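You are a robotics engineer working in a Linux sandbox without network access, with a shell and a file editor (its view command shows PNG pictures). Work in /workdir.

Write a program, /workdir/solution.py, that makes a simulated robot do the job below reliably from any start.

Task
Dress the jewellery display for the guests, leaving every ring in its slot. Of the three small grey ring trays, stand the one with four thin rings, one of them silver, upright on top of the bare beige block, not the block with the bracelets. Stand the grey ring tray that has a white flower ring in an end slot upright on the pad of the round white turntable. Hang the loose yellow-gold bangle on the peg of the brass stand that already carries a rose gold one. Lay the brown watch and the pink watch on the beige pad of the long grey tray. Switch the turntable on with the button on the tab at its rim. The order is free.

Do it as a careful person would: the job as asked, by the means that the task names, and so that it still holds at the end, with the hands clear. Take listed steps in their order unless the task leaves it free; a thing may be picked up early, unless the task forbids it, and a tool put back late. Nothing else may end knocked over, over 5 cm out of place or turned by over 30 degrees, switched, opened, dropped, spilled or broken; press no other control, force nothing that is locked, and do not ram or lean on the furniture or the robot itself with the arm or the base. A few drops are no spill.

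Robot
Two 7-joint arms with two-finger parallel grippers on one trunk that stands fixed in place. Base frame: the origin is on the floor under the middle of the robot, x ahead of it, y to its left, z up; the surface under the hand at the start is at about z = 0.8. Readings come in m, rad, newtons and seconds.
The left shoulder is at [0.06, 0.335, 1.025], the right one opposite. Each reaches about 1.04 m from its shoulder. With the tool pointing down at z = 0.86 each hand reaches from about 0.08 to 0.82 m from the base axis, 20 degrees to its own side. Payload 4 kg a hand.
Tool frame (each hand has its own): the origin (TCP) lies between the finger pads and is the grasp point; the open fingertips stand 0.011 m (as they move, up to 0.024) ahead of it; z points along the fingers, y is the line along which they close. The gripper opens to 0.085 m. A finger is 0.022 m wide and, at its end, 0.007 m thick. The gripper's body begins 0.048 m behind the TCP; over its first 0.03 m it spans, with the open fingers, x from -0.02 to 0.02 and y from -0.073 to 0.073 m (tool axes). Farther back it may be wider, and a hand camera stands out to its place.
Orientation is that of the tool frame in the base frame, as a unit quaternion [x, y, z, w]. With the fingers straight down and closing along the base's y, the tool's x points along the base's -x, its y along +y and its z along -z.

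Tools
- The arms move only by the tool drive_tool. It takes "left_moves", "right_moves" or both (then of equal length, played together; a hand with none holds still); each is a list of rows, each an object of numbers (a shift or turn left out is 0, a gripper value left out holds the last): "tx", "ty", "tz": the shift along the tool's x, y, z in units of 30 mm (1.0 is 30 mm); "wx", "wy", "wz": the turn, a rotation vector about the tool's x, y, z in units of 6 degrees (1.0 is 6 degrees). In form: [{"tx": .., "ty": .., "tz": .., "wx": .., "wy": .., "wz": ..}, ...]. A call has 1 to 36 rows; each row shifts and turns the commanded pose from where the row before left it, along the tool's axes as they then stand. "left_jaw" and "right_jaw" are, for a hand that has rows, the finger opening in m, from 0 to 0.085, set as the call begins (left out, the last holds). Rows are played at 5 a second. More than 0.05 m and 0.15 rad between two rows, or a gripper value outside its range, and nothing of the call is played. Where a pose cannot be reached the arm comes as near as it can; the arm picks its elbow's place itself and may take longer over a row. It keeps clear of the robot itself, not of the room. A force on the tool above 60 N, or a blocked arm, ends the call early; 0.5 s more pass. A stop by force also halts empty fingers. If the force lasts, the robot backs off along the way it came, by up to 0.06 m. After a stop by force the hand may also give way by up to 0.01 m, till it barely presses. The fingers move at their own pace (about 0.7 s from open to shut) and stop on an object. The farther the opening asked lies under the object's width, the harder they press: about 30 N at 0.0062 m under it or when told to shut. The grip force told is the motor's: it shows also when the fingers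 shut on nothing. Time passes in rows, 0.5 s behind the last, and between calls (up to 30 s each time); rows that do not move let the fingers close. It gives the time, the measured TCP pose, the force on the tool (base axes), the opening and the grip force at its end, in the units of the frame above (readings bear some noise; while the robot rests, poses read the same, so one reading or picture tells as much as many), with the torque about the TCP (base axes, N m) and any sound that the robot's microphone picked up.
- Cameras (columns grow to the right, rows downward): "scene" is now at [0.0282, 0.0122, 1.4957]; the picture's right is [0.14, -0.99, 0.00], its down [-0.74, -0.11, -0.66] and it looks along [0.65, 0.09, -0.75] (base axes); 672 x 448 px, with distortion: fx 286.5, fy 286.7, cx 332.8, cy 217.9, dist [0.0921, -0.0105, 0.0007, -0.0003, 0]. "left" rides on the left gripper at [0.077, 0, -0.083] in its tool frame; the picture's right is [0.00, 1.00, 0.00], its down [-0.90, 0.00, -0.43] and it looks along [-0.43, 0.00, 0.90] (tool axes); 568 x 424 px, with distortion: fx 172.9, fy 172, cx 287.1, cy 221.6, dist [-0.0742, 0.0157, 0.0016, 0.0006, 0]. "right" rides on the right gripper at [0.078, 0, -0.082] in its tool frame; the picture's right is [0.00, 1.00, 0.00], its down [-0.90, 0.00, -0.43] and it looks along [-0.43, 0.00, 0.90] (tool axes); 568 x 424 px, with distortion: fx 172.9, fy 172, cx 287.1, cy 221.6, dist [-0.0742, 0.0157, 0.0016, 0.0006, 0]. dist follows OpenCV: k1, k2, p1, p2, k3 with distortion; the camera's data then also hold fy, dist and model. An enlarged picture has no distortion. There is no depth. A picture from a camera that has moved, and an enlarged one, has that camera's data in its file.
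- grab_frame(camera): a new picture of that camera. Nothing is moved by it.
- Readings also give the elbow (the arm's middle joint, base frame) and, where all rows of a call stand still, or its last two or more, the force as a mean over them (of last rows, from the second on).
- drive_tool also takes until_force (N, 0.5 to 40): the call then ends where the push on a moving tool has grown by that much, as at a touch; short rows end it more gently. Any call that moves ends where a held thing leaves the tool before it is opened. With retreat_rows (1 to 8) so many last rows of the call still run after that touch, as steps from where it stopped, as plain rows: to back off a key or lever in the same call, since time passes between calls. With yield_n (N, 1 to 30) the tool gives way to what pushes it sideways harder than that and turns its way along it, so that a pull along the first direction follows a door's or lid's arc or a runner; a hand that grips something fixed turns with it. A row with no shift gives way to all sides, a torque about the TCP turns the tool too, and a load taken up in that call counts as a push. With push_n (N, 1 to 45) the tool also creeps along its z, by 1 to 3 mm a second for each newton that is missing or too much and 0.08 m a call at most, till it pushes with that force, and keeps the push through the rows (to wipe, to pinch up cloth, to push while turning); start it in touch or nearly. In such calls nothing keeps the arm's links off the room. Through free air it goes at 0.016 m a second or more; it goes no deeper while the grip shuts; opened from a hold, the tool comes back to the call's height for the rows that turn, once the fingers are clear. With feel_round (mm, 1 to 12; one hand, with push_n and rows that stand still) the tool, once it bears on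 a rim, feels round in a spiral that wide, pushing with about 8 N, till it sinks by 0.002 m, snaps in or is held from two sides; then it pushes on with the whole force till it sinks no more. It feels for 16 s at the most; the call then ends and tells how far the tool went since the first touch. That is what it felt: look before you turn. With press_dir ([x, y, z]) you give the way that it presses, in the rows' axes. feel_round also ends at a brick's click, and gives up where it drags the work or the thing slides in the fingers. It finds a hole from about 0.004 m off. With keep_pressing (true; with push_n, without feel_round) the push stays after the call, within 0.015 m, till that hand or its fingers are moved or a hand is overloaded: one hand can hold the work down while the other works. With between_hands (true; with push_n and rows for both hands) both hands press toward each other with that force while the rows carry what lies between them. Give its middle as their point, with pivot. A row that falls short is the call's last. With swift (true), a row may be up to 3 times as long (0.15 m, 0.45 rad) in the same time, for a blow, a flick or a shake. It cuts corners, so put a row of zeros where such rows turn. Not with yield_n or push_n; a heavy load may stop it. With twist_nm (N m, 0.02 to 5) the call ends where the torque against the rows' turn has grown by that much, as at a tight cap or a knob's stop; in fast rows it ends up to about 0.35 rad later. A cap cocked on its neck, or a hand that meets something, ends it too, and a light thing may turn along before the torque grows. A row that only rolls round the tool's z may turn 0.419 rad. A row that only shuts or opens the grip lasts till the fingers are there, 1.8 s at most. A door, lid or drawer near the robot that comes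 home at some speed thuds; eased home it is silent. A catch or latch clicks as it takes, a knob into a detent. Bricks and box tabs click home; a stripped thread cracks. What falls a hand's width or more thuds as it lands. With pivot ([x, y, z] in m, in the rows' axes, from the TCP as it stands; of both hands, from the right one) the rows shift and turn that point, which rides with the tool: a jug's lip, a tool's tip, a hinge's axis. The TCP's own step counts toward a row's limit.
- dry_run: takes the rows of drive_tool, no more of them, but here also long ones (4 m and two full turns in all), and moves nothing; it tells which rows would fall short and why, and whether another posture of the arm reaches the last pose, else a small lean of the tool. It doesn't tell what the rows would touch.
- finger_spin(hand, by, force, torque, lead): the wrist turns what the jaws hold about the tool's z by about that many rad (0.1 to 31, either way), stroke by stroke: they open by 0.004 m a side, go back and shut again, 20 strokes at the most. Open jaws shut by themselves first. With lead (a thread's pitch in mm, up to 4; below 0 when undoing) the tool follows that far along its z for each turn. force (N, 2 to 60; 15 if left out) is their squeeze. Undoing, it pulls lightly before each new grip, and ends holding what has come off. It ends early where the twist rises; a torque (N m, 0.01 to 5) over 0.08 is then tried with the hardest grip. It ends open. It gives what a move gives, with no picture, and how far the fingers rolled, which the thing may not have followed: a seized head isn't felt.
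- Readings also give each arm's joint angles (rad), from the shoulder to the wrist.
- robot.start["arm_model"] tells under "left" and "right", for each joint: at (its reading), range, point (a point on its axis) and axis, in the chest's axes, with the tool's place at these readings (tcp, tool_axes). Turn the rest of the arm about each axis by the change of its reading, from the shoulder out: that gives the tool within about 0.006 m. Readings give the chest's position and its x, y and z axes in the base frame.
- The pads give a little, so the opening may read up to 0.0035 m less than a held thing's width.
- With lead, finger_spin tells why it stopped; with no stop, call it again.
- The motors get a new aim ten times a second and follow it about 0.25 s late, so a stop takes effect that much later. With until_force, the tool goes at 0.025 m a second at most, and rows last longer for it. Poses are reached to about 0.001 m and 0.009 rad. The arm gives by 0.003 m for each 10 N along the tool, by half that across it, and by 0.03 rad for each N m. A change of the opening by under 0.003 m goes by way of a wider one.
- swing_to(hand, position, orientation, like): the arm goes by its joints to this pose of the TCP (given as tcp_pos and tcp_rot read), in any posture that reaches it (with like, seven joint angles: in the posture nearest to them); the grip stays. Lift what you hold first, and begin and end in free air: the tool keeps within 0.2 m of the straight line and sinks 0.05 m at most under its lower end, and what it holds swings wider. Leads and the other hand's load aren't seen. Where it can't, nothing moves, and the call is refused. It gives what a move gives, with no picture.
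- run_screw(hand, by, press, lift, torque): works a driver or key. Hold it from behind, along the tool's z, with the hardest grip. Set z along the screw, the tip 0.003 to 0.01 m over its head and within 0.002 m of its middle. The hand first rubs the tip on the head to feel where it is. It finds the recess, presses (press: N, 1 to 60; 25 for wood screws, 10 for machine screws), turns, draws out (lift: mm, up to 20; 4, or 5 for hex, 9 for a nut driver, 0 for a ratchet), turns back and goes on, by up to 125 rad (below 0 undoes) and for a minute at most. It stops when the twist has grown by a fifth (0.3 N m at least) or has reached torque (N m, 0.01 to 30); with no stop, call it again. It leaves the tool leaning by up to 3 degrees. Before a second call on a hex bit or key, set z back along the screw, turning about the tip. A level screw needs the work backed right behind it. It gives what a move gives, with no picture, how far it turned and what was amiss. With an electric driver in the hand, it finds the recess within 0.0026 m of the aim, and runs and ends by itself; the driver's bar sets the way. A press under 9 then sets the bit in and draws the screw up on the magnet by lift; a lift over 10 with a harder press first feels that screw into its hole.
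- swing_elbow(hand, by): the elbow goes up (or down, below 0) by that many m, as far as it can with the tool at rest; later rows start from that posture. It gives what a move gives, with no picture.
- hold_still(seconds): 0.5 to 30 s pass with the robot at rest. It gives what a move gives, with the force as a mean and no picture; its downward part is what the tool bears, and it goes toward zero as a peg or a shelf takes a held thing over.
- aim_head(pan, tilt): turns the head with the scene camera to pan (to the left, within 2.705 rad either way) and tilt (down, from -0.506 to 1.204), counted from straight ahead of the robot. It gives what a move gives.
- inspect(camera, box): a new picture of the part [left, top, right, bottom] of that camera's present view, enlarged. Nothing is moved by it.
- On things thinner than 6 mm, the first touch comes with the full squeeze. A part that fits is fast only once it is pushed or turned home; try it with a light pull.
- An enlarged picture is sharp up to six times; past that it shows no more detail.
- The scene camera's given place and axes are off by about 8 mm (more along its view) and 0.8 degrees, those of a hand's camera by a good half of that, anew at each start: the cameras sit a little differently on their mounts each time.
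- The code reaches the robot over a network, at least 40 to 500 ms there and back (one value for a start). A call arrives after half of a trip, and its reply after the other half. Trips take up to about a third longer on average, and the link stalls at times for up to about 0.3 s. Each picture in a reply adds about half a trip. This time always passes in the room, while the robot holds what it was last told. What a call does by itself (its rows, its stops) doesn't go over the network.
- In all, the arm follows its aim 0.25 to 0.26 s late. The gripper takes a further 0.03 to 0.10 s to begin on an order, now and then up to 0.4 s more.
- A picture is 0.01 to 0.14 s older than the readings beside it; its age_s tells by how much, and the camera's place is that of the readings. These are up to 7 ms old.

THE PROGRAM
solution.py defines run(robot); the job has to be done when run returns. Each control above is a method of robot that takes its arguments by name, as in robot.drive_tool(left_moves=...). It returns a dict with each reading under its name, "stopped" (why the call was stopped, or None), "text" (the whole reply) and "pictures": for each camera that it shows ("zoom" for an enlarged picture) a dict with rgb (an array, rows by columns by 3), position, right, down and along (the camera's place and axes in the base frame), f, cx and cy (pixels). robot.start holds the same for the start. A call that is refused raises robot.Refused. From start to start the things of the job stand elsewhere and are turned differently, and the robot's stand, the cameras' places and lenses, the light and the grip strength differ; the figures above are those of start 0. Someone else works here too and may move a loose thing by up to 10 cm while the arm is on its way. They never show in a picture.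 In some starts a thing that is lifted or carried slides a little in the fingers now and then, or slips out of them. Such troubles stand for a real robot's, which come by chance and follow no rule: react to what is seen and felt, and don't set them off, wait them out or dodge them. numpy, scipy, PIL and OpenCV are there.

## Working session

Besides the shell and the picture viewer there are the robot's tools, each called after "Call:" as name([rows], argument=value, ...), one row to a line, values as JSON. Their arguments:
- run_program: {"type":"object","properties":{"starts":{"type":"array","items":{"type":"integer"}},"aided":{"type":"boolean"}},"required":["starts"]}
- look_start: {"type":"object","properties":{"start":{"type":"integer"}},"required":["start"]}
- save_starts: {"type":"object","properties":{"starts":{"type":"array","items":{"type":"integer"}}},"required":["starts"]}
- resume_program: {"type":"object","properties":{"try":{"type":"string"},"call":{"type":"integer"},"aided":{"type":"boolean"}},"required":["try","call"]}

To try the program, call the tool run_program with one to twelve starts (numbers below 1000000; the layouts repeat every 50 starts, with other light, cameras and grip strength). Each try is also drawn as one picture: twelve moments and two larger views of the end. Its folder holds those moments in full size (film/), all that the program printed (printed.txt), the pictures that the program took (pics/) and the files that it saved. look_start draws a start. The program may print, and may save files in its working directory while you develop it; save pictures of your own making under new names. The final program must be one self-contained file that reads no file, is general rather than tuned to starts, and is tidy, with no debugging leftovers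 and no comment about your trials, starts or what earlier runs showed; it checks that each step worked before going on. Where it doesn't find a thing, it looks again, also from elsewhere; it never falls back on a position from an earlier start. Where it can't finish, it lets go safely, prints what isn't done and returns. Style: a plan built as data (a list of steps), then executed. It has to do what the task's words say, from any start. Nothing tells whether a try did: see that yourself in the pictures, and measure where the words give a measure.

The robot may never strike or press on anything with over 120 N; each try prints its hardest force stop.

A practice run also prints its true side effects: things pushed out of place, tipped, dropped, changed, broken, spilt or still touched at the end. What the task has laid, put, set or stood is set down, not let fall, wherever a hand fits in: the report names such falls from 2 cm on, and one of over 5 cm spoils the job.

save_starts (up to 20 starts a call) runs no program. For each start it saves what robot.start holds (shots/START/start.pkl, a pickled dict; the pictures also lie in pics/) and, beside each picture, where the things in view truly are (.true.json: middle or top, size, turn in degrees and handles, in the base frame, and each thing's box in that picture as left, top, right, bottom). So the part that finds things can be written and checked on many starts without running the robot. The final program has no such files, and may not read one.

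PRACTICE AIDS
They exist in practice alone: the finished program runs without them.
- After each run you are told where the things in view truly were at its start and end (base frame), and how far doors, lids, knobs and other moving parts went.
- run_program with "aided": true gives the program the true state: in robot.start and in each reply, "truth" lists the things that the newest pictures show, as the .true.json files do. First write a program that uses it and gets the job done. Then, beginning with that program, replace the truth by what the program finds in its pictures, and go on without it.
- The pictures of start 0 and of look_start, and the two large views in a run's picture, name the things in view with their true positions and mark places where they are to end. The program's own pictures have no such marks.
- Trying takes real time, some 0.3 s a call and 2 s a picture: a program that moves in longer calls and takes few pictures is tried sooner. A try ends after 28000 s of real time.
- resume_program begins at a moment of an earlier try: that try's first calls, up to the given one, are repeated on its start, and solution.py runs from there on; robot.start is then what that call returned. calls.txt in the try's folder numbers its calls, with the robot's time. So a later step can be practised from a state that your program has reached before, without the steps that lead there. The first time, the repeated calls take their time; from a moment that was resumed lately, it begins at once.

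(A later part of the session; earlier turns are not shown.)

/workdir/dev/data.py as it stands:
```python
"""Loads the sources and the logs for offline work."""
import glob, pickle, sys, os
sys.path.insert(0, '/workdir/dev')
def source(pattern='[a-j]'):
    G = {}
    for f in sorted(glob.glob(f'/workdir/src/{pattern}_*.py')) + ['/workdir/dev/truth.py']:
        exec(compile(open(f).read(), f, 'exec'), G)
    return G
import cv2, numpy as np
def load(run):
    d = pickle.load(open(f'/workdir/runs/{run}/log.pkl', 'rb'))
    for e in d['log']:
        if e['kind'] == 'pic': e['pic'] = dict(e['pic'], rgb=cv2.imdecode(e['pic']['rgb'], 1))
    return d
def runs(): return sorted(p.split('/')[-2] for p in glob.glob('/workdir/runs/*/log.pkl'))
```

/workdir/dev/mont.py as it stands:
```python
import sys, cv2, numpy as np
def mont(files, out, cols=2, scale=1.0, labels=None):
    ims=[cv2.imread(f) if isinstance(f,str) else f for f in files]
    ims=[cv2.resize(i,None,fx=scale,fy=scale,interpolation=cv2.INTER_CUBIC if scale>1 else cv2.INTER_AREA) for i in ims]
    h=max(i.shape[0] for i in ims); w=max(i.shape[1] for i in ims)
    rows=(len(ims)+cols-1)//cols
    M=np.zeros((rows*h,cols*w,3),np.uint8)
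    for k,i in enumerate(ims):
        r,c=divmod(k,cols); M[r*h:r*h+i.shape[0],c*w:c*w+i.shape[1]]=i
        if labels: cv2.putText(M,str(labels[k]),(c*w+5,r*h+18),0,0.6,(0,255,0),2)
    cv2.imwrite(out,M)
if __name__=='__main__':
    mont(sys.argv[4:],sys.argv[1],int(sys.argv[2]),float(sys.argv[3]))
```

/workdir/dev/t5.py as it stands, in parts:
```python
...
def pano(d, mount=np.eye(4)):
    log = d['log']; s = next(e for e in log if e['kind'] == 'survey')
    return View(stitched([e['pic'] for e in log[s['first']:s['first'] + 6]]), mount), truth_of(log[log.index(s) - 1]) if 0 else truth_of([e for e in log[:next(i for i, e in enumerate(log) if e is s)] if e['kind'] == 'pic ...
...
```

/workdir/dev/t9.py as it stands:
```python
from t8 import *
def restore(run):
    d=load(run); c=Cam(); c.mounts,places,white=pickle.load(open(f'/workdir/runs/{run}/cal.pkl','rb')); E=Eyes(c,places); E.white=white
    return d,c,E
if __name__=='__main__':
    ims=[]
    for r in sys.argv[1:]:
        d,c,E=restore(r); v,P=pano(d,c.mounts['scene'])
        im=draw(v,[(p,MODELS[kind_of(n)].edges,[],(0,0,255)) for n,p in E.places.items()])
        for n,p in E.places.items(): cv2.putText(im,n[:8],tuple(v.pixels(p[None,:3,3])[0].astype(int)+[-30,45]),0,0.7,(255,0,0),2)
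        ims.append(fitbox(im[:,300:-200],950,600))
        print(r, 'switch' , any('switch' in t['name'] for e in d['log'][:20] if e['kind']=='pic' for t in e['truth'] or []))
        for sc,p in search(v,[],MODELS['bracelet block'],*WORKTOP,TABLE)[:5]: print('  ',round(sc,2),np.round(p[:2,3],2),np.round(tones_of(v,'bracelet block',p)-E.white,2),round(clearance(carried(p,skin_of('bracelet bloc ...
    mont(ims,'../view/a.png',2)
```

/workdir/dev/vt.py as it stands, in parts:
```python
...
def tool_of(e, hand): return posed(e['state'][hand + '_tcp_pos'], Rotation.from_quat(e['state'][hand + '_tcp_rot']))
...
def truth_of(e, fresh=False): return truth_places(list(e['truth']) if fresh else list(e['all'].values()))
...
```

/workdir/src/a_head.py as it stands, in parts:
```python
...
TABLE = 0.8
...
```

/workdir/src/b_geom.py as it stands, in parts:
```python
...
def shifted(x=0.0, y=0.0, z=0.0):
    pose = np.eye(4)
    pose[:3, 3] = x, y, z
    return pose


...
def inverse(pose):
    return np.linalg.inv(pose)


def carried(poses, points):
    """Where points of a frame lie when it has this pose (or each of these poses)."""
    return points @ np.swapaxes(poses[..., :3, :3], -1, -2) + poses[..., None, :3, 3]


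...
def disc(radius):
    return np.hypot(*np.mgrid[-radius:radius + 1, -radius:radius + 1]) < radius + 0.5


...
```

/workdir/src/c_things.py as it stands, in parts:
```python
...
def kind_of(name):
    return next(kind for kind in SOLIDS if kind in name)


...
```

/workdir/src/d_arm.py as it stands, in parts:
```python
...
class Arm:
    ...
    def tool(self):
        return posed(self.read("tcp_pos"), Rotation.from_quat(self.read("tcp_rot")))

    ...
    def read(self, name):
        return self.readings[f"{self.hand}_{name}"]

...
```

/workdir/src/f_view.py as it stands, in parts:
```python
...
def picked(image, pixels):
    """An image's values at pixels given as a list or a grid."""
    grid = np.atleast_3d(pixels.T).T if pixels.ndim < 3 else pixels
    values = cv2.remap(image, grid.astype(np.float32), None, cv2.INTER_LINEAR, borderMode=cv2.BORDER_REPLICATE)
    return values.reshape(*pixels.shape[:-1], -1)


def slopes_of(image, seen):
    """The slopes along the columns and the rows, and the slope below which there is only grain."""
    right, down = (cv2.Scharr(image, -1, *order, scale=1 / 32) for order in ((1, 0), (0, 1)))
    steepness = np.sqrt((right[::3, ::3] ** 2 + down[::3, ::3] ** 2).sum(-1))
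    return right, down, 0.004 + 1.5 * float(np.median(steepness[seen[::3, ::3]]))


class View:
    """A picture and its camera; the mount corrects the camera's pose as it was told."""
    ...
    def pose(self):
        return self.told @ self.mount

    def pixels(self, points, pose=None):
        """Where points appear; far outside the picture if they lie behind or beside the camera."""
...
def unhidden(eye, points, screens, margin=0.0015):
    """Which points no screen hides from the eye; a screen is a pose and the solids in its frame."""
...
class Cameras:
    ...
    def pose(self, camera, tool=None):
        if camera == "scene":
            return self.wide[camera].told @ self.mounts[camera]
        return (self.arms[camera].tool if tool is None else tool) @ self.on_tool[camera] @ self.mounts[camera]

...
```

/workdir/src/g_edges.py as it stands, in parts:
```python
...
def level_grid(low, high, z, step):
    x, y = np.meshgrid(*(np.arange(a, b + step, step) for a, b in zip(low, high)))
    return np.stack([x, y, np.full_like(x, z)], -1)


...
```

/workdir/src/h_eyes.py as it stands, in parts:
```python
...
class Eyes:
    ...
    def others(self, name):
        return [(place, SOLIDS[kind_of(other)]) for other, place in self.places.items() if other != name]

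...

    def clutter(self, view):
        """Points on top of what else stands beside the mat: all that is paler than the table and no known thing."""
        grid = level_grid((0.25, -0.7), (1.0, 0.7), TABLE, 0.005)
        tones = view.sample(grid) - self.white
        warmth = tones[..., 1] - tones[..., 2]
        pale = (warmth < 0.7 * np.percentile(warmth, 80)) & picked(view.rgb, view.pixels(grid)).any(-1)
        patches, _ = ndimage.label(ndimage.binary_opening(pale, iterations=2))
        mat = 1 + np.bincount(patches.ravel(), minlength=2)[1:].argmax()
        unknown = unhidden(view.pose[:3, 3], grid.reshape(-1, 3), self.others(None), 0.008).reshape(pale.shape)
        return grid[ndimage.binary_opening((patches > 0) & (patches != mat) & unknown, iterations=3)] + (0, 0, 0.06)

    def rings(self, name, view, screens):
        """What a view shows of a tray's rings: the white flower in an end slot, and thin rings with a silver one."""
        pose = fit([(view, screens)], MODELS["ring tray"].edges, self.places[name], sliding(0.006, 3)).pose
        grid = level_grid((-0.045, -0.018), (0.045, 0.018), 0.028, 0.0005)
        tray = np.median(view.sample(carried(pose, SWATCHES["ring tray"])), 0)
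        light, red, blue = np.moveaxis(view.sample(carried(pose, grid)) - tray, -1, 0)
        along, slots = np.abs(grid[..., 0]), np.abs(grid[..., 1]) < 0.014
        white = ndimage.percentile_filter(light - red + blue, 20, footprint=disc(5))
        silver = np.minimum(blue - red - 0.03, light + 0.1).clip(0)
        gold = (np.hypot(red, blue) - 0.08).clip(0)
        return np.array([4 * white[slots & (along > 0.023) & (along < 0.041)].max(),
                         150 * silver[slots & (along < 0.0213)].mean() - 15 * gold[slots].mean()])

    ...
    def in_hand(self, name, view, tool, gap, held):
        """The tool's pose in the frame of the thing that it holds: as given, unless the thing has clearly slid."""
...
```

```bash
cd /workdir/dev && cat > t12.py <<'EOF'
from t9 import *
ims=[]
for r in sys.argv[1:]:
    d,c,E=restore(r); v,P=pano(d,c.mounts['scene'])
    grid = level_grid((0.1, -0.85), (1.1, 0.85), TABLE, 0.003)
    im=picked(v.rgb,v.pixels(grid))[...,::-1].copy()
    if hasattr(E,'clutter'):
        for p in E.clutter(v):
            i,j=int((p[1]+0.85)/0.003),int((p[0]-0.1)/0.003); cv2.circle(im,(j,i),0,(255,0,0),-1)
    im=np.ascontiguousarray(np.rot90(im,1)[:, ::-1])
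    cv2.putText(im,r,(5,325),0,0.5,(0,0,255),1)
    ims.append(im)
mont(ims,'../view/a.png',3)
EOF
export OMP_NUM_THREADS=1 OPENBLAS_NUM_THREADS=1; python3 t12.py 006_start63 006_start2 007_start1 007_start3 007_start5 007_start6 007_start8 007_start9 007_start10 007_start11 007_start12 007_start14
```

```text
(no output)
```

View /workdir/view/a.png

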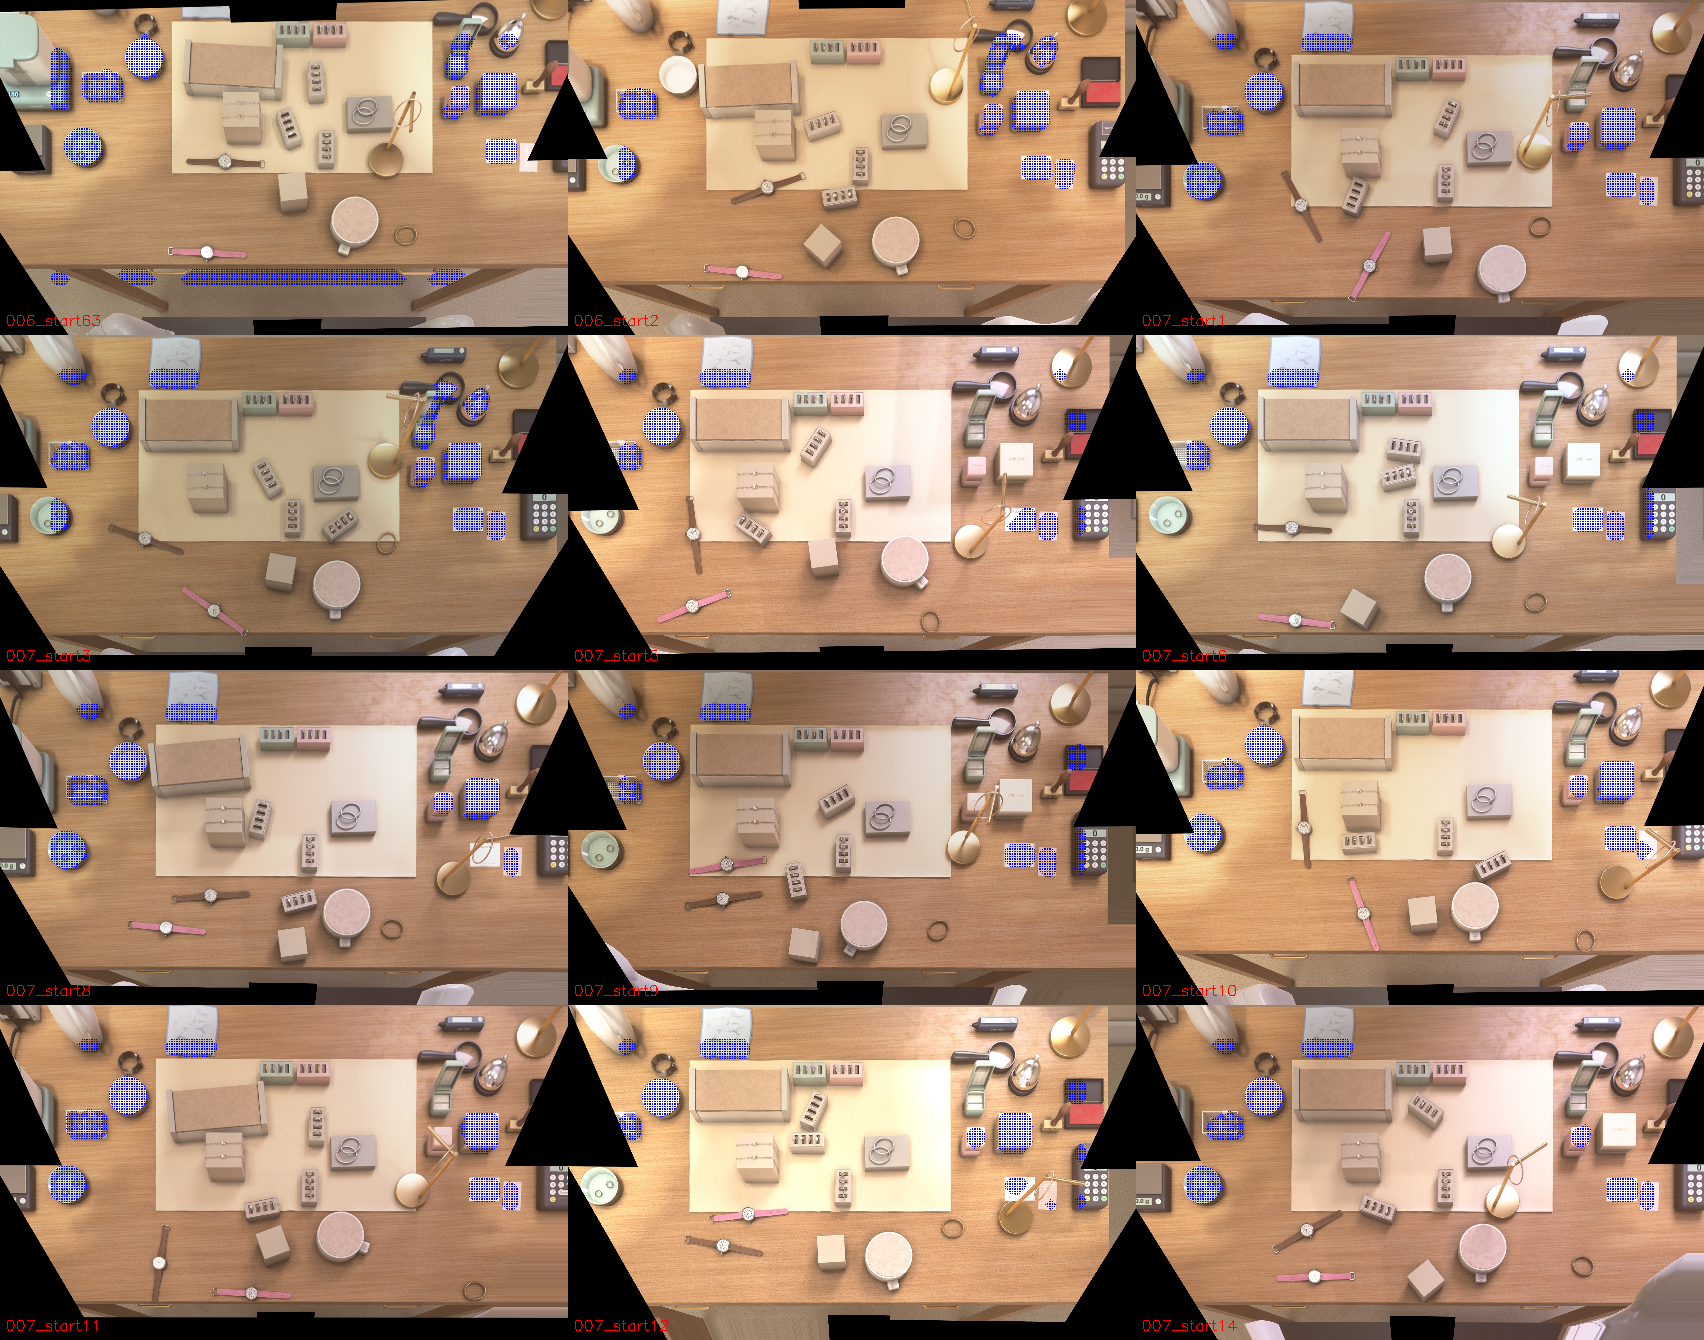

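```bash
cd /workdir && python3 - <<'EOF'
import re
p='src/h_eyes.py'; s=open(p).read()
a=s.index('    def clutter(self, view):'); b=s.index('    def rings(')
s=s[:a]+'''    def clutter(self, view):
        """Points over what else stands on the table: all that is neither a known thing nor part of a wide plain area."""
        grid = level_grid((min(place[0, 3] for place in self.places.values()), -0.75), (1.0, 0.7), TABLE, 0.003)
        tones = picked(cv2.GaussianBlur(view.tones, (0, 0), 1.5), view.pixels(grid))
        seen = picked(view.rgb, view.pixels(grid)).any(-1)
        right, down, grain = slopes_of(tones, seen)
        unknown = unhidden(view.pose[:3, 3], grid.reshape(-1, 3), self.others(None), 0.012).reshape(seen.shape)
        plain = np.sqrt((right ** 2 + down ** 2).sum(-1)) < 1.5 * grain
        areas, _ = ndimage.label(ndimage.binary_opening(plain & seen | ~unknown, disc(3)))
        free = (areas > 0) & (np.bincount(areas.ravel())[areas] > 2000)
        taken = ndimage.binary_opening(~free & seen, disc(5))
        return grid[::3, ::3][taken[::3, ::3]] + (0, 0, 0.06)

'''+s[b:]
open(p,'w').write(s)
EOF
cd dev; sed -i 's/cv2.circle(im,(j,i),0,/cv2.circle(im,(j,i),1,/' t12.py; export OMP_NUM_THREADS=1 OPENBLAS_NUM_THREADS=1; python3 t12.py 006_start63 006_start2 007_start1 007_start3 007_start5 007_start6 007_start8 007_start9 007_start10 007_start11 007_start12 007_start14
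```

```text
(no output)
```

View /workdir/view/a.png

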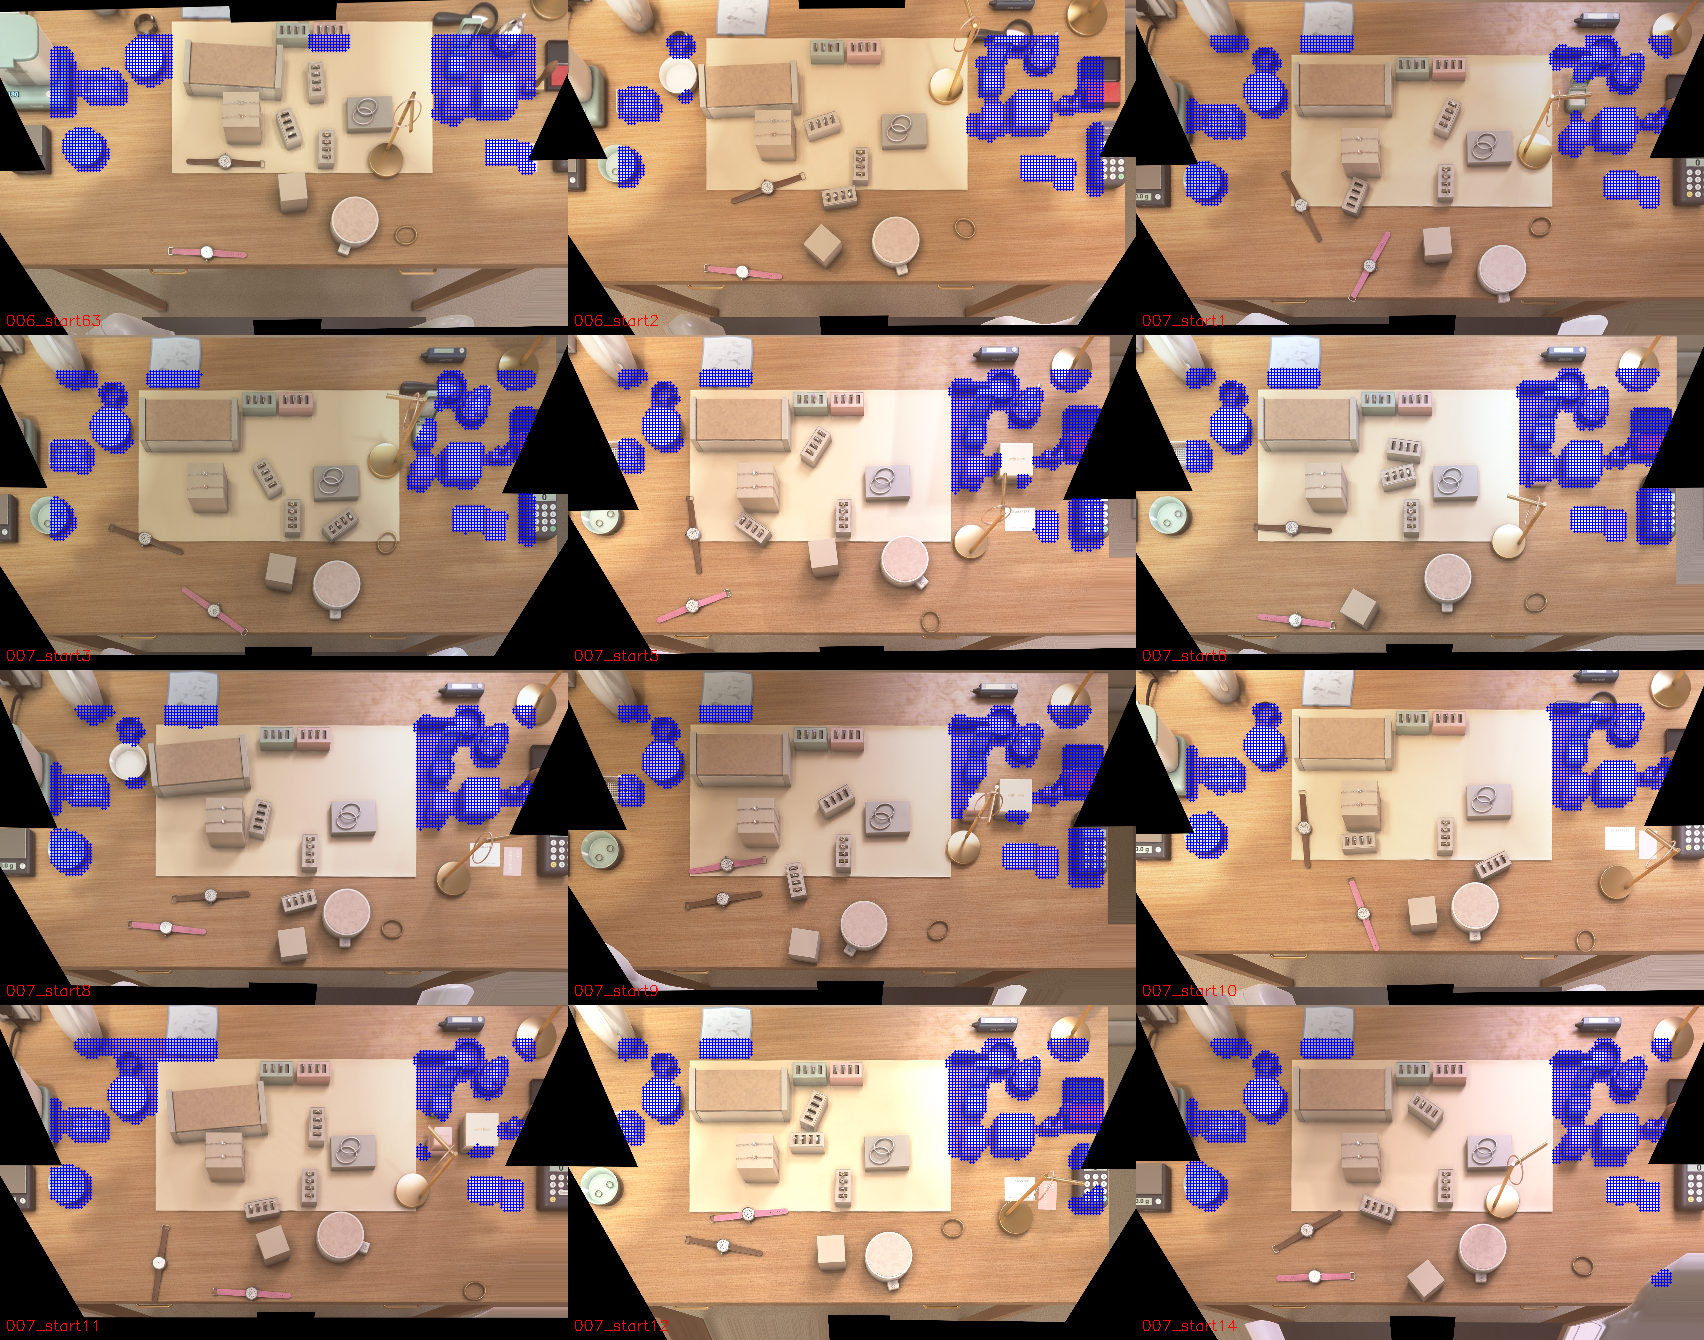

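```bash
cd /workdir && python3 - <<'EOF'
p='src/h_eyes.py'; s=open(p).read()
s=s.replace("ndimage.binary_opening(plain & seen | ~unknown, disc(3))","ndimage.binary_opening(plain & seen, disc(1))")
s=s.replace("~free & seen, disc(5))","~free & seen & unknown, disc(5))")
open(p,'w').write(s)
EOF
cd dev; export OMP_NUM_THREADS=1 OPENBLAS_NUM_THREADS=1; python3 t12.py 006_start63 006_start2 007_start1 007_start3 007_start5 007_start6 007_start8 007_start9 007_start10 007_start11 007_start12 007_start14 007_start15 007_start16 006_start7; python3 -c "
import cv2; a=cv2.imread('../view/a.png'); cv2.imwrite('../view/a.png',cv2.resize(a,None,fx=.75,fy=.75,interpolation=cv2.INTER_AREA))"
```

```text
(no output)
```

View /workdir/view/a.png

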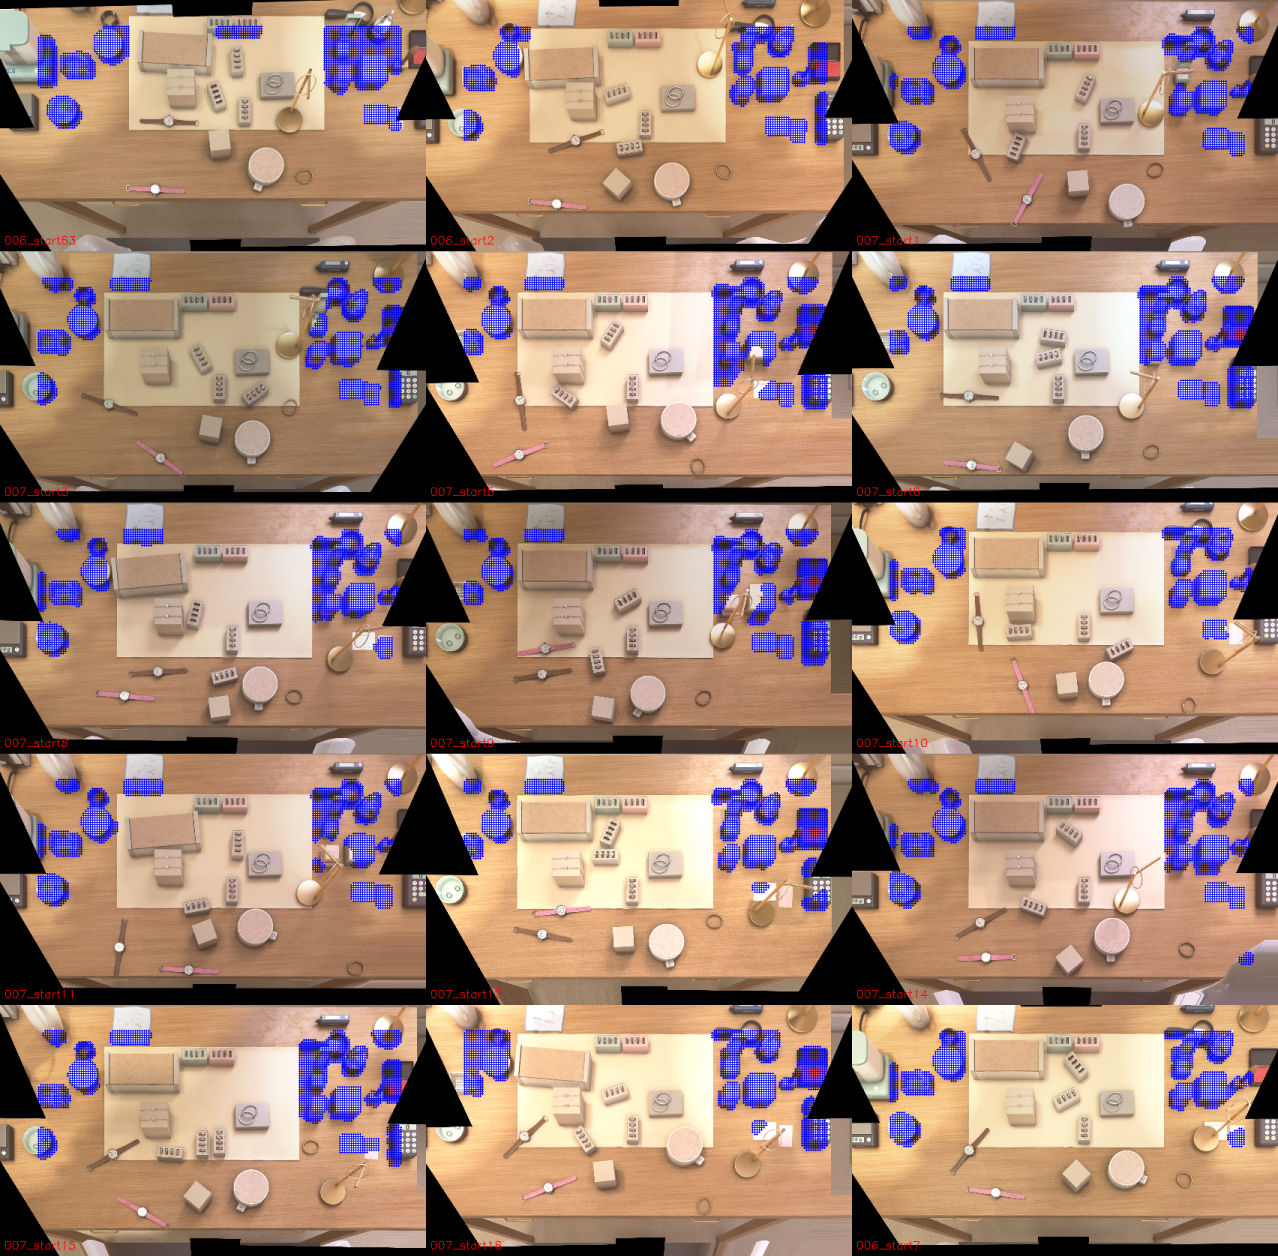

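```bash
cd /workdir && for r in runs/00[5-7]*; do echo "== $r"; grep -E "TRUTH|left the|slipped|moved|no way|no clear|touched" $r/printed.txt | cut -c1-170 | head -7; done
```

```text
== runs/005_start0
== runs/005_start4
== runs/006_start1
   stop left 116.6 [0.7063, 0.2953, 0.9859] [0.3, 1.0, 0.3] 0.0307 stopped in row 25 (left hand): the held thing left the tool; the commanded pose is now the measured one
== runs/006_start2
== runs/006_start63
== runs/006_start7
   TRUTH moved pink watch [0.349 0.275 0.805] [0.336 0.208 0.805] t 117.7
== runs/007_start1
   stop left 77.6 [0.4867, 0.361, 0.8978] [0.4, 0.4, -0.8] 0.0306 stopped in row 7 (left hand): the held thing left the tool; the commanded pose is now the measured one
the brown watch has slipped out of the fingers 77.6
   stop left 111.4 [0.6558, 0.3352, 0.8961] [0.3, 0.3, 0.5] 0.0304 stopped in row 12 (left hand): the held thing left the tool; the commanded pose is now the measured one
the brown watch has slipped out of the fingers 111.4
the right arm has no clear route 369.4
the right arm has no clear route 385.2
the right arm has no clear route 400.8
== runs/007_start10
   stop right 190.4 [0.4362, -0.5008, 1.0058] [0.3, 2.0, 0.9] 0.0552 stopped in row 22 (right hand): the held thing left the tool; the commanded pose is now the measured 
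the gold bangle has slipped out of the fingers 190.4
no way in reach to hang the gold bangle 196.7
no way in reach to hang the gold bangle 196.7
== runs/007_start11
   stop right 234.0 [0.6125, -0.3043, 0.9662] [-0.4, -0.9, -0.2] 0.0459 stopped in row 1 (right hand): the held thing left the tool; the commanded pose is now the measure
== runs/007_start12
== runs/007_start14
== runs/007_start15
== runs/007_start16
== runs/007_start3
== runs/007_start5
== runs/007_start6
   stop left 74.7 [0.5174, 0.3863, 0.8587] [-0.4, -0.9, 0.2] 0.0308 stopped in row 6 (left hand): the held thing left the tool; the commanded pose is now the measured one
the brown watch has slipped out of the fingers 74.7
   TRUTH moved pink watch [0.244 0.37  0.805] [0.302 0.345 0.805] t 140.0
   TRUTH moved pink watch [0.302 0.345 0.805] [0.329 0.333 0.805] t 140.0
the pink watch has been moved 140.0
   stop left 293.5 [0.7426, 0.0512, 0.8612] [-0.2, -0.1, -0.4] 0.036 stopped in row 6 (left hand): the held thing left the tool; the commanded pose is now the measured on
the thin ring tray has slipped out of the fingers 293.5
== runs/007_start8
   TRUTH moved brown watch [0.422 0.219 0.805] [0.392 0.271 0.805] t 59.1
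   TRUTH moved brown watch [0.392 0.271 0.805] [0.383 0.287 0.805] t 59.1
the brown watch has been moved 59.1
== runs/007_start9
   stop left 126.9 [0.5132, 0.3711, 0.8556] [0.6, -0.1, -0.6] 0.0307 stopped in row 6 (left hand): the held thing left the tool; the commanded pose is now the measured on
the pink watch has slipped out of the fingers 126.9
```

```bash
cd /workdir/dev && cat > t13.py <<'EOF'
"""in-hand check"""
from t9 import *
np.set_printoptions(suppress=True,linewidth=200)
for r in sys.argv[1:]:
    d,c,E=restore(r); log=d['log']
    for i,e in enumerate(log):
        if e['kind']!='find_held' or log[i-1]['kind']!='pic': continue
        p=log[i-1]; hand,n,pose=e['args'][:3]; tool=tool_of(p,hand); held=inverse(pose)@tool
        v=View(p['pic'],c.mounts[hand]); gap=p['state'][hand+'_finger_gap']
        t=truth_of(p,True).get(n); 
        new=E.in_hand(n,v,tool,gap,held); k,s=LOOKS
        mid=np.array([[0,0,{'w':0.005,'g':0.003,'r':0.0105}[kind_of(n)[0]]]])
        tr=carried(inverse(tool),(t[None,:3,3]+mid))[0]-carried(inverse(held),mid)[0] if t is not None else np.zeros(3)
        E.in_hand(n,v,tool,gap,shifted(0.03)@held); k2,s2=LOOKS
        dk=inverse(tool)@k.pose; ds=inverse(tool)@s.pose
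        print('%-11s %-8s t%4.0f true'%(r,n[:8],p['state']['time']),np.round(tr*1000,1),'kept %.2f n%d'%(k.score,k.count),np.round(dk[:3,3]*1000,1),'slid %.2f'%s.score,np.round(ds[:3,3]*1000,1),round(Rotation.from_matrix(ds[:3,:3]).as_rotvec(degrees=True)[1],1),'wrong %.2f %.2f'%(k2.score,s2.score),'*'*(new is not held))
EOF
export OMP_NUM_THREADS=1 OPENBLAS_NUM_THREADS=1; python3 t13.py 007_start1 007_start8 007_start9 007_start12 | cut -c5-
```

```text
start1  brown wa t  74 true [0.2 0.3 0.9] kept 0.34 n94 [-0.7  0.7  0.4] slid 0.33 [0.5 0.6 0.7] -3.7 wrong 0.16 0.16 
start1  brown wa t 107 true [ 0.3 -0.   0.8] kept 0.33 n94 [-0.8  0.7  0.3] slid 0.30 [ 2.4  0.7 -0.2] -6.3 wrong 0.14 0.15 
start1  pink wat t 174 true [ 0.6  0.4 -0.5] kept 0.48 n94 [ 0.4  1.1 -1.6] slid 0.48 [-0.3  1.1 -1.3] 0.7 wrong 0.16 0.24 
start1  pink wat t 182 true [ 0.1  0.4 -0.5] kept 0.46 n95 [-1.7  1.  -0.7] slid 0.46 [-1.5  1.  -0.6] -1.0 wrong 0.13 0.22 
start1  pink wat t 185 true [-0.4 -0.7  0.6] kept 0.47 n93 [-1.4 -0.4 -0.3] slid 0.48 [-1.2 -0.2 -0.3] -0.7 wrong 0.13 0.19 
start1  gold ban t 229 true [ 0.3 -0.3  0.4] kept 0.37 n79 [-0.4  0.5 -0.8] slid 0.24 [5.4 0.5 1.5] -11.4 wrong 0.01 0.20 
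start1  gold ban t 245 true [-0.1  0.3 -0.3] kept 0.39 n78 [-0.2  1.1 -1.8] slid 0.19 [ 6.7  0.5 -1.2] -11.5 wrong 0.04 0.13 
start1  gold ban t 250 true [-0.  -0.2 -0.2] kept 0.39 n78 [ 0.1  0.7 -1.3] slid 0.22 [-6.1  0.7 -4.9] 14.4 wrong 0.02 0.02 
start1  thin rin t 293 true [-0.   0.2  0.5] kept 0.29 n130 [-2.6  0.5  0.2] slid 0.31 [-3.2  0.6  0.9] -0.7 wrong 0.16 0.29 
start1  thin rin t 298 true [-0.8  0.4 -0.2] kept 0.29 n128 [-2.6  0.3 -0.9] slid 0.30 [-2.8  0.4 -0.7] 0.6 wrong 0.21 0.32 
start1  thin rin t 301 true [-0. -1.  0.] kept 0.30 n127 [-1.9 -0.3 -0.6] slid 0.29 [-3.8 -0.   1.9] -1.6 wrong 0.16 0.14 
start1  flower r t 340 true [ 0.7 -0.1  1. ] kept 0.30 n141 [1.7 1.5 1.6] slid 0.18 [-3.7  0.6  9. ] -5.2 wrong 0.18 0.15 
start1  flower r t 347 true [0.5 0.4 0.1] kept 0.28 n128 [-1.3  0.9  0.8] slid 0.21 [-4.8 -0.2  6.4] -5.0 wrong 0.12 0.19 
start1  flower r t 350 true [-0.6  0.2  0.6] kept 0.32 n129 [-0.8  0.5  0.3] slid 0.22 [-3.1  1.   4. ] -4.1 wrong 0.12 0.23 
start8  brown wa t  88 true [-0.2 -0.6  0. ] kept 0.22 n110 [-0.4  0.8  2. ] slid 0.26 [-0.8  0.5  2.2] 1.0 wrong 0.06 0.11 *
start8  brown wa t  97 true [-0.3  0.  -0.4] kept 0.29 n110 [-0.5  1.3  0.8] slid 0.36 [-0.5  1.   1.1] 1.0 wrong 0.14 0.19 *
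start8  brown wa t  99 true [0.2 0.7 0.3] kept 0.28 n111 [-0.3  1.6  1.4] slid 0.30 [-0.8  0.8  1.8] 1.7 wrong 0.11 0.16 
start8  pink wat t 134 true [-0.1  0.1  0. ] kept 0.38 n114 [0.5 0.  1. ] slid 0.39 [-0.2  0.1  1.3] 0.9 wrong 0.17 0.22 
start8  pink wat t 140 true [ 0.7 -0.6  0.5] kept 0.28 n116 [ 0.2 -0.2  1.8] slid 0.29 [ 0.7 -0.2  1.8] -0.7 wrong 0.15 0.20 
start8  pink wat t 142 true [-0.2  1.1  0.5] kept 0.40 n117 [0.  1.1 1.3] slid 0.27 [-11.6   0.9  11.1] 6.3 wrong 0.20 0.15 
start8  gold ban t 185 true [0.6 0.3 0.9] kept 0.35 n79 [-0.4  1.   0.9] slid 0.17 [5.7 0.4 0.1] -9.3 wrong 0.03 0.13 
start8  gold ban t 200 true [ 0.3 -0.4 -0.6] kept 0.35 n77 [-1.6  1.1 -0.1] slid 0.15 [9.8 2.1 0.8] -17.9 wrong 0.04 0.08 
start8  gold ban t 204 true [-0.6  0.1  0.4] kept 0.39 n78 [-1.9  1.4  0.9] slid 0.23 [-6.3  1.3 -2.4] 12.1 wrong 0.04 0.22 
start8  thin rin t 251 true [-0.8  0.7  6.9] kept 0.06 n130 [ 1.6 -0.8  2.7] slid 0.14 [-1.7  0.1  4.9] 2.7 wrong 0.06 0.12 
start8  thin rin t 259 true [ 0.4  0.1 -0.1] kept 0.14 n132 [-2.6 -0.3  2.4] slid 0.11 [-5.5 -2.1  6.7] 3.8 wrong 0.11 0.15 
start8  thin rin t 261 true [ 0.2 -0.5 -0.2] kept 0.11 n144 [-2.7 -0.7  2.3] slid 0.05 [-0.3 -2.1 13.1] -5.6 wrong 0.10 0.09 
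start8  flower r t 296 true [-0.1  0.4  1. ] kept 0.27 n141 [-1.5  1.1  2.7] slid 0.22 [-3.1  0.5  5.2] -2.6 wrong 0.14 0.20 
start8  flower r t 300 true [-0.3 -0.8 -0.4] kept 0.24 n140 [-2.   0.3  1.6] slid 0.30 [-2.1 -0.1  2.5] -1.4 wrong 0.21 0.26 *
start8  flower r t 302 true [ 0.3  0.6 -0.1] kept 0.26 n140 [-1.8  1.6  2.5] slid 0.22 [-7.7  0.   9.1] -3.4 wrong 0.13 0.20 
start9  brown wa t  80 true [-0.  -0.3  0.4] kept 0.27 n103 [-0.8  2.   1.9] slid 0.27 [ 4.5  0.6 -3.4] -0.6 wrong 0.10 0.14 
start9  brown wa t  87 true [ 0.   0.5 -0.8] kept 0.23 n104 [ 1.9  2.3 -2.4] slid 0.23 [ 5.7  1.7 -8.8] 0.0 wrong 0.11 0.16 
start9  brown wa t  90 true [ 0.2 -0.3  0.3] kept 0.24 n103 [ 1.8  2.1 -1.1] slid 0.24 [ 3.8 -0.1 -1.7] -2.6 wrong 0.07 0.18 
start9  pink wat t 162 true [ 0.6 -0.2  1.1] kept 0.44 n111 [0.6 0.9 1.5] slid 0.37 [0.5 0.6 3.2] -3.4 wrong 0.19 0.15 
start9  pink wat t 168 true [-0.1  0.3 -0.6] kept 0.42 n112 [-1.   1.3  1.6] slid 0.32 [-3.   0.4  7.6] -6.8 wrong 0.16 0.11 
start9  pink wat t 171 true [ 0.1 -0.2  0.2] kept 0.46 n111 [-0.4  0.9  1.6] slid 0.39 [-1.7  0.7  4.6] -3.6 wrong 0.14 0.14 
start9  gold ban t 220 true [ 0.3 -0.3 -0.1] kept 0.31 n76 [-0.9  0.5  0.3] slid 0.16 [4.4 0.4 2.8] -11.9 wrong 0.05 0.06 
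start9  gold ban t 231 true [0.2 0.5 0.2] kept 0.20 n75 [-1.7  0.6  1. ] slid 0.20 [-1.1  0.7 -0.4] 1.9 wrong 0.04 0.05 
start9  gold ban t 236 true [ 0.1 -0.3  0.2] kept 0.21 n77 [-2.  0.  1.] slid 0.25 [-6.1  0.1 -1. ] 9.7 wrong 0.05 0.05 *
start9  thin rin t 289 true [-0.2 -0.   0.1] kept 0.30 n126 [-2.6  0.2  0.3] slid 0.28 [-1.7  0.1 -1. ] 1.2 wrong 0.19 0.29 
start9  thin rin t 293 true [-0.2  0.2  0.2] kept 0.32 n126 [-2.2  0.6  0.3] slid 0.29 [-1.   0.4 -1.7] 1.4 wrong 0.20 0.26 
start9  thin rin t 296 true [-0.1  0.3  0.7] kept 0.31 n126 [-2.4  0.5 -0.3] slid 0.31 [-1.5  0.3 -1.8] 0.9 wrong 0.19 0.20 
start9  flower r t 332 true [-0.4  0.2 -0.1] kept 0.33 n127 [-2.   0.8  0.8] slid 0.25 [-3.7  0.3  3.4] -2.6 wrong 0.20 0.35 
start9  flower r t 339 true [ 0.5 -0.2 -0.3] kept 0.30 n126 [-2.6  0.5  0.6] slid 0.30 [-3.6  0.1  2.1] -1.4 wrong 0.19 0.25 
start9  flower r t 342 true [-1.  -0.   0.1] kept 0.29 n122 [-1.5  0.3 -1.3] slid 0.29 [-4.6  0.3  2.3] -1.7 wrong 0.20 0.23 
start12 brown wa t  76 true [ 0.3 -0.5 -0.3] kept 0.32 n95 [-0.9  0.9 -1.8] slid 0.24 [-5.3  1.7  4.4] 3.2 wrong 0.15 0.18 
start12 brown wa t  84 true [0.3 0.3 0.1] kept 0.31 n96 [-1.5  1.3 -1. ] slid 0.29 [-8.9  0.3  3.9] 3.9 wrong 0.22 0.23 
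start12 brown wa t  87 true [ 0.2 -0.1 -0.7] kept 0.30 n95 [-2.   1.3 -1.8] slid 0.29 [-8.5  0.3  1.8] 4.1 wrong 0.21 0.25 
start12 pink wat t 122 true [ 0.3 -0.4  0.6] kept 0.48 n122 [-0.4  1.1  0.3] slid 0.38 [-2.6  1.   4. ] -2.3 wrong 0.18 0.22 
start12 pink wat t 128 true [-0.3 -0.2 -1.4] kept 0.46 n117 [-0.5  1.2 -1.3] slid 0.38 [-2.8  1.4  2.4] -2.3 wrong 0.17 0.26 
start12 pink wat t 130 true [-0.   0.5  1.7] kept 0.48 n122 [-1.3  1.7  2.3] slid 0.24 [-14.2   0.6  14. ] 2.5 wrong 0.15 0.22 
start12 gold ban t 175 true [-0.3 -0.1 -0.8] kept 0.33 n77 [-0.3  1.6 -0. ] slid 0.12 [-1.2  0.5  8.8] -13.5 wrong 0.02 0.04 
start12 gold ban t 191 true [ 1. -0.  0.] kept 0.32 n78 [0.  0.2 0.1] slid 0.32 [ 0.5  0.3 -0. ] -0.4 wrong 0.05 0.06 
start12 gold ban t 195 true [-0.7 -0.2  0.1] kept 0.32 n78 [-1.1  0.6  0.4] slid 0.27 [1.1 0.6 2.2] -6.0 wrong 0.03 0.04 
start12 thin rin t 243 true [ 0.2 -0.1 -0.3] kept 0.19 n127 [-2.6  0.7 -1.7] slid 0.29 [-4.2  0.4 -0. ] -0.8 wrong 0.20 0.27 *
start12 thin rin t 250 true [-0.2 -0.1  0. ] kept 0.14 n128 [-2.   1.3 -0.3] slid 0.25 [-5.4  1.8  1.8] -4.7 wrong 0.23 0.22 *
start12 thin rin t 253 true [0.1 0.1 0. ] kept 0.11 n128 [-1.6  1.5 -1.3] slid 0.23 [-5.4  1.8  2.2] -4.5 wrong 0.19 0.24 *
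start12 flower r t 288 true [ 0.3  0.4 -0.1] kept 0.31 n140 [-2.   1.3  1. ] slid 0.18 [-7.5  0.1  7.8] -4.3 wrong 0.19 0.18 
start12 flower r t 295 true [-0.3 -0.6 -0.6] kept 0.30 n139 [-2.2  1.2  0.5] slid 0.18 [-8.4 -0.1  7.5] -4.0 wrong 0.19 0.18 
start12 flower r t 299 true [-0.1  0.2  1.3] kept 0.33 n140 [-2.   1.5  1.6] slid 0.23 [-3.7  1.2  4.3] -3.3 wrong 0.21 0.18 
```

```bash
cd /workdir/dev && cat > t14.py <<'EOF'
"""true slides"""
from vt import *
np.set_printoptions(suppress=True,linewidth=200)
N={'thin ring tray':'knot ring tray','flower ring tray':'shell ring tray'}
for r in runs():
    d=load(r); log=d['log']; first={}
    for i,e in enumerate(log):
        if e['kind']=='find': pass
        if e['kind']!='find_held' or log[i-1]['kind']!='pic': continue
        p=log[i-1]; hand,n,pose=e['args'][:3]; tool=tool_of(p,hand)
        t=[t for t in p['truth'] if t['name']==N.get(n,n)]
        if not t: continue
        t=t[0]; c=carried(inverse(tool),np.array([t['centre']]))[0]; tm=p['state']['time']
        if n not in first or tm-first[n][2]>26: first[n]=(c,np.array(t['box']),tm,t)
        dc=(c-first[n][0]); db=np.array(t['box'])-first[n][1]
        if np.linalg.norm(dc)>0.0022 or np.abs(db).max()>2: print(r,n,tm,'tool',np.round(dc*1000,1),'world',np.round(tool[:3,:3]@dc*1000,1),db,t['size'],first[n][3]['size'])
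print(t)
EOF
python3 t14.py; grep -B1 -A3 -i "slid\|shift" ../runs/007_start6/printed.txt | head -20
```

```text
Traceback (most recent call last):
  File "/workdir/dev/t14.py", line 14, in <module>
    if n not in first or tm-first[n][2]>26: first[n]=(c,np.array(t['box']),tm,t)
                                                                 ~^^^^^^^
KeyError: 'box'
```

```bash
cd /workdir/dev && python3 - <<'EOF'
from vt import *
d=load('007_start6')
e=[e for e in d['log'] if e['kind']=='pic'][30]
for t in e['truth'][:40]:
    if 'watch' in t['name'] or 'knot ring tray' in t['name']: print(t)
EOF
sed -i "s/np.array(t\['box'\])/np.zeros(4)/g" t14.py; python3 t14.py
```

```text
{'name': 'knot ring tray', 'centre': [0.744, 0.047, 0.811], 'size': [0.045, 0.098, 0.021], 'yaw': 173.0, 'tilt': 0, 'foot_top_z': [0.801, 0.822]}
{'name': 'brown watch', 'centre': [0.809, 0.398, 0.875], 'size': [0.235, 0.04, 0.01], 'yaw': -92.0, 'tilt': 3, 'foot_top_z': [0.867, 0.882]}
{'name': 'watch tray pad', 'top': [0.813, 0.324, 0.832], 'size': [0.24, 0.112], 'yaw': -90.0}
{'name': 'pink watch', 'centre': [0.244, 0.37, 0.805], 'size': [0.235, 0.04, 0.01], 'yaw': 83.0, 'tilt': 1, 'foot_top_z': [0.799, 0.811]}
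{'name': 'grey watch tray', 'centre': [0.813, 0.324, 0.818], 'size': [0.28, 0.122, 0.034], 'yaw': -90.0, 'tilt': 0, 'foot_top_z': [0.801, 0.835]}
006_start63 flower ring tray 259.6 tool [-1.5  0.2  3.2] world [-0.7 -0.6 -3.4] [0. 0. 0. 0.] [0.045, 0.098, 0.021] [0.045, 0.098, 0.021]
006_start63 flower ring tray 262.2 tool [-1.8  0.1  3.1] world [-1.1 -0.6 -3.4] [0. 0. 0. 0.] [0.045, 0.098, 0.021] [0.045, 0.098, 0.021]
006_start7 thin ring tray 252.2 tool [0.3 0.7 3.5] world [-0.7 -0.9 -3.4] [0. 0. 0. 0.] [0.045, 0.098, 0.021] [0.045, 0.098, 0.021]
006_start7 thin ring tray 254.8 tool [-0.1  0.8  2.8] world [-0.8 -0.4 -2.8] [0. 0. 0. 0.] [0.045, 0.098, 0.021] [0.045, 0.098, 0.021]
007_start10 brown watch 91.9 tool [-0.1  1.1  2.1] world [-0.3 -1.6 -1.7] [0. 0. 0. 0.] [0.235, 0.04, 0.01] [0.235, 0.04, 0.01]
{'name': 'shell ring tray', 'centre': [0.325, -0.033, 0.879], 'size': [0.045, 0.098, 0.021], 'yaw': -31.0, 'tilt': 0, 'foot_top_z': [0.869, 0.89]}
```

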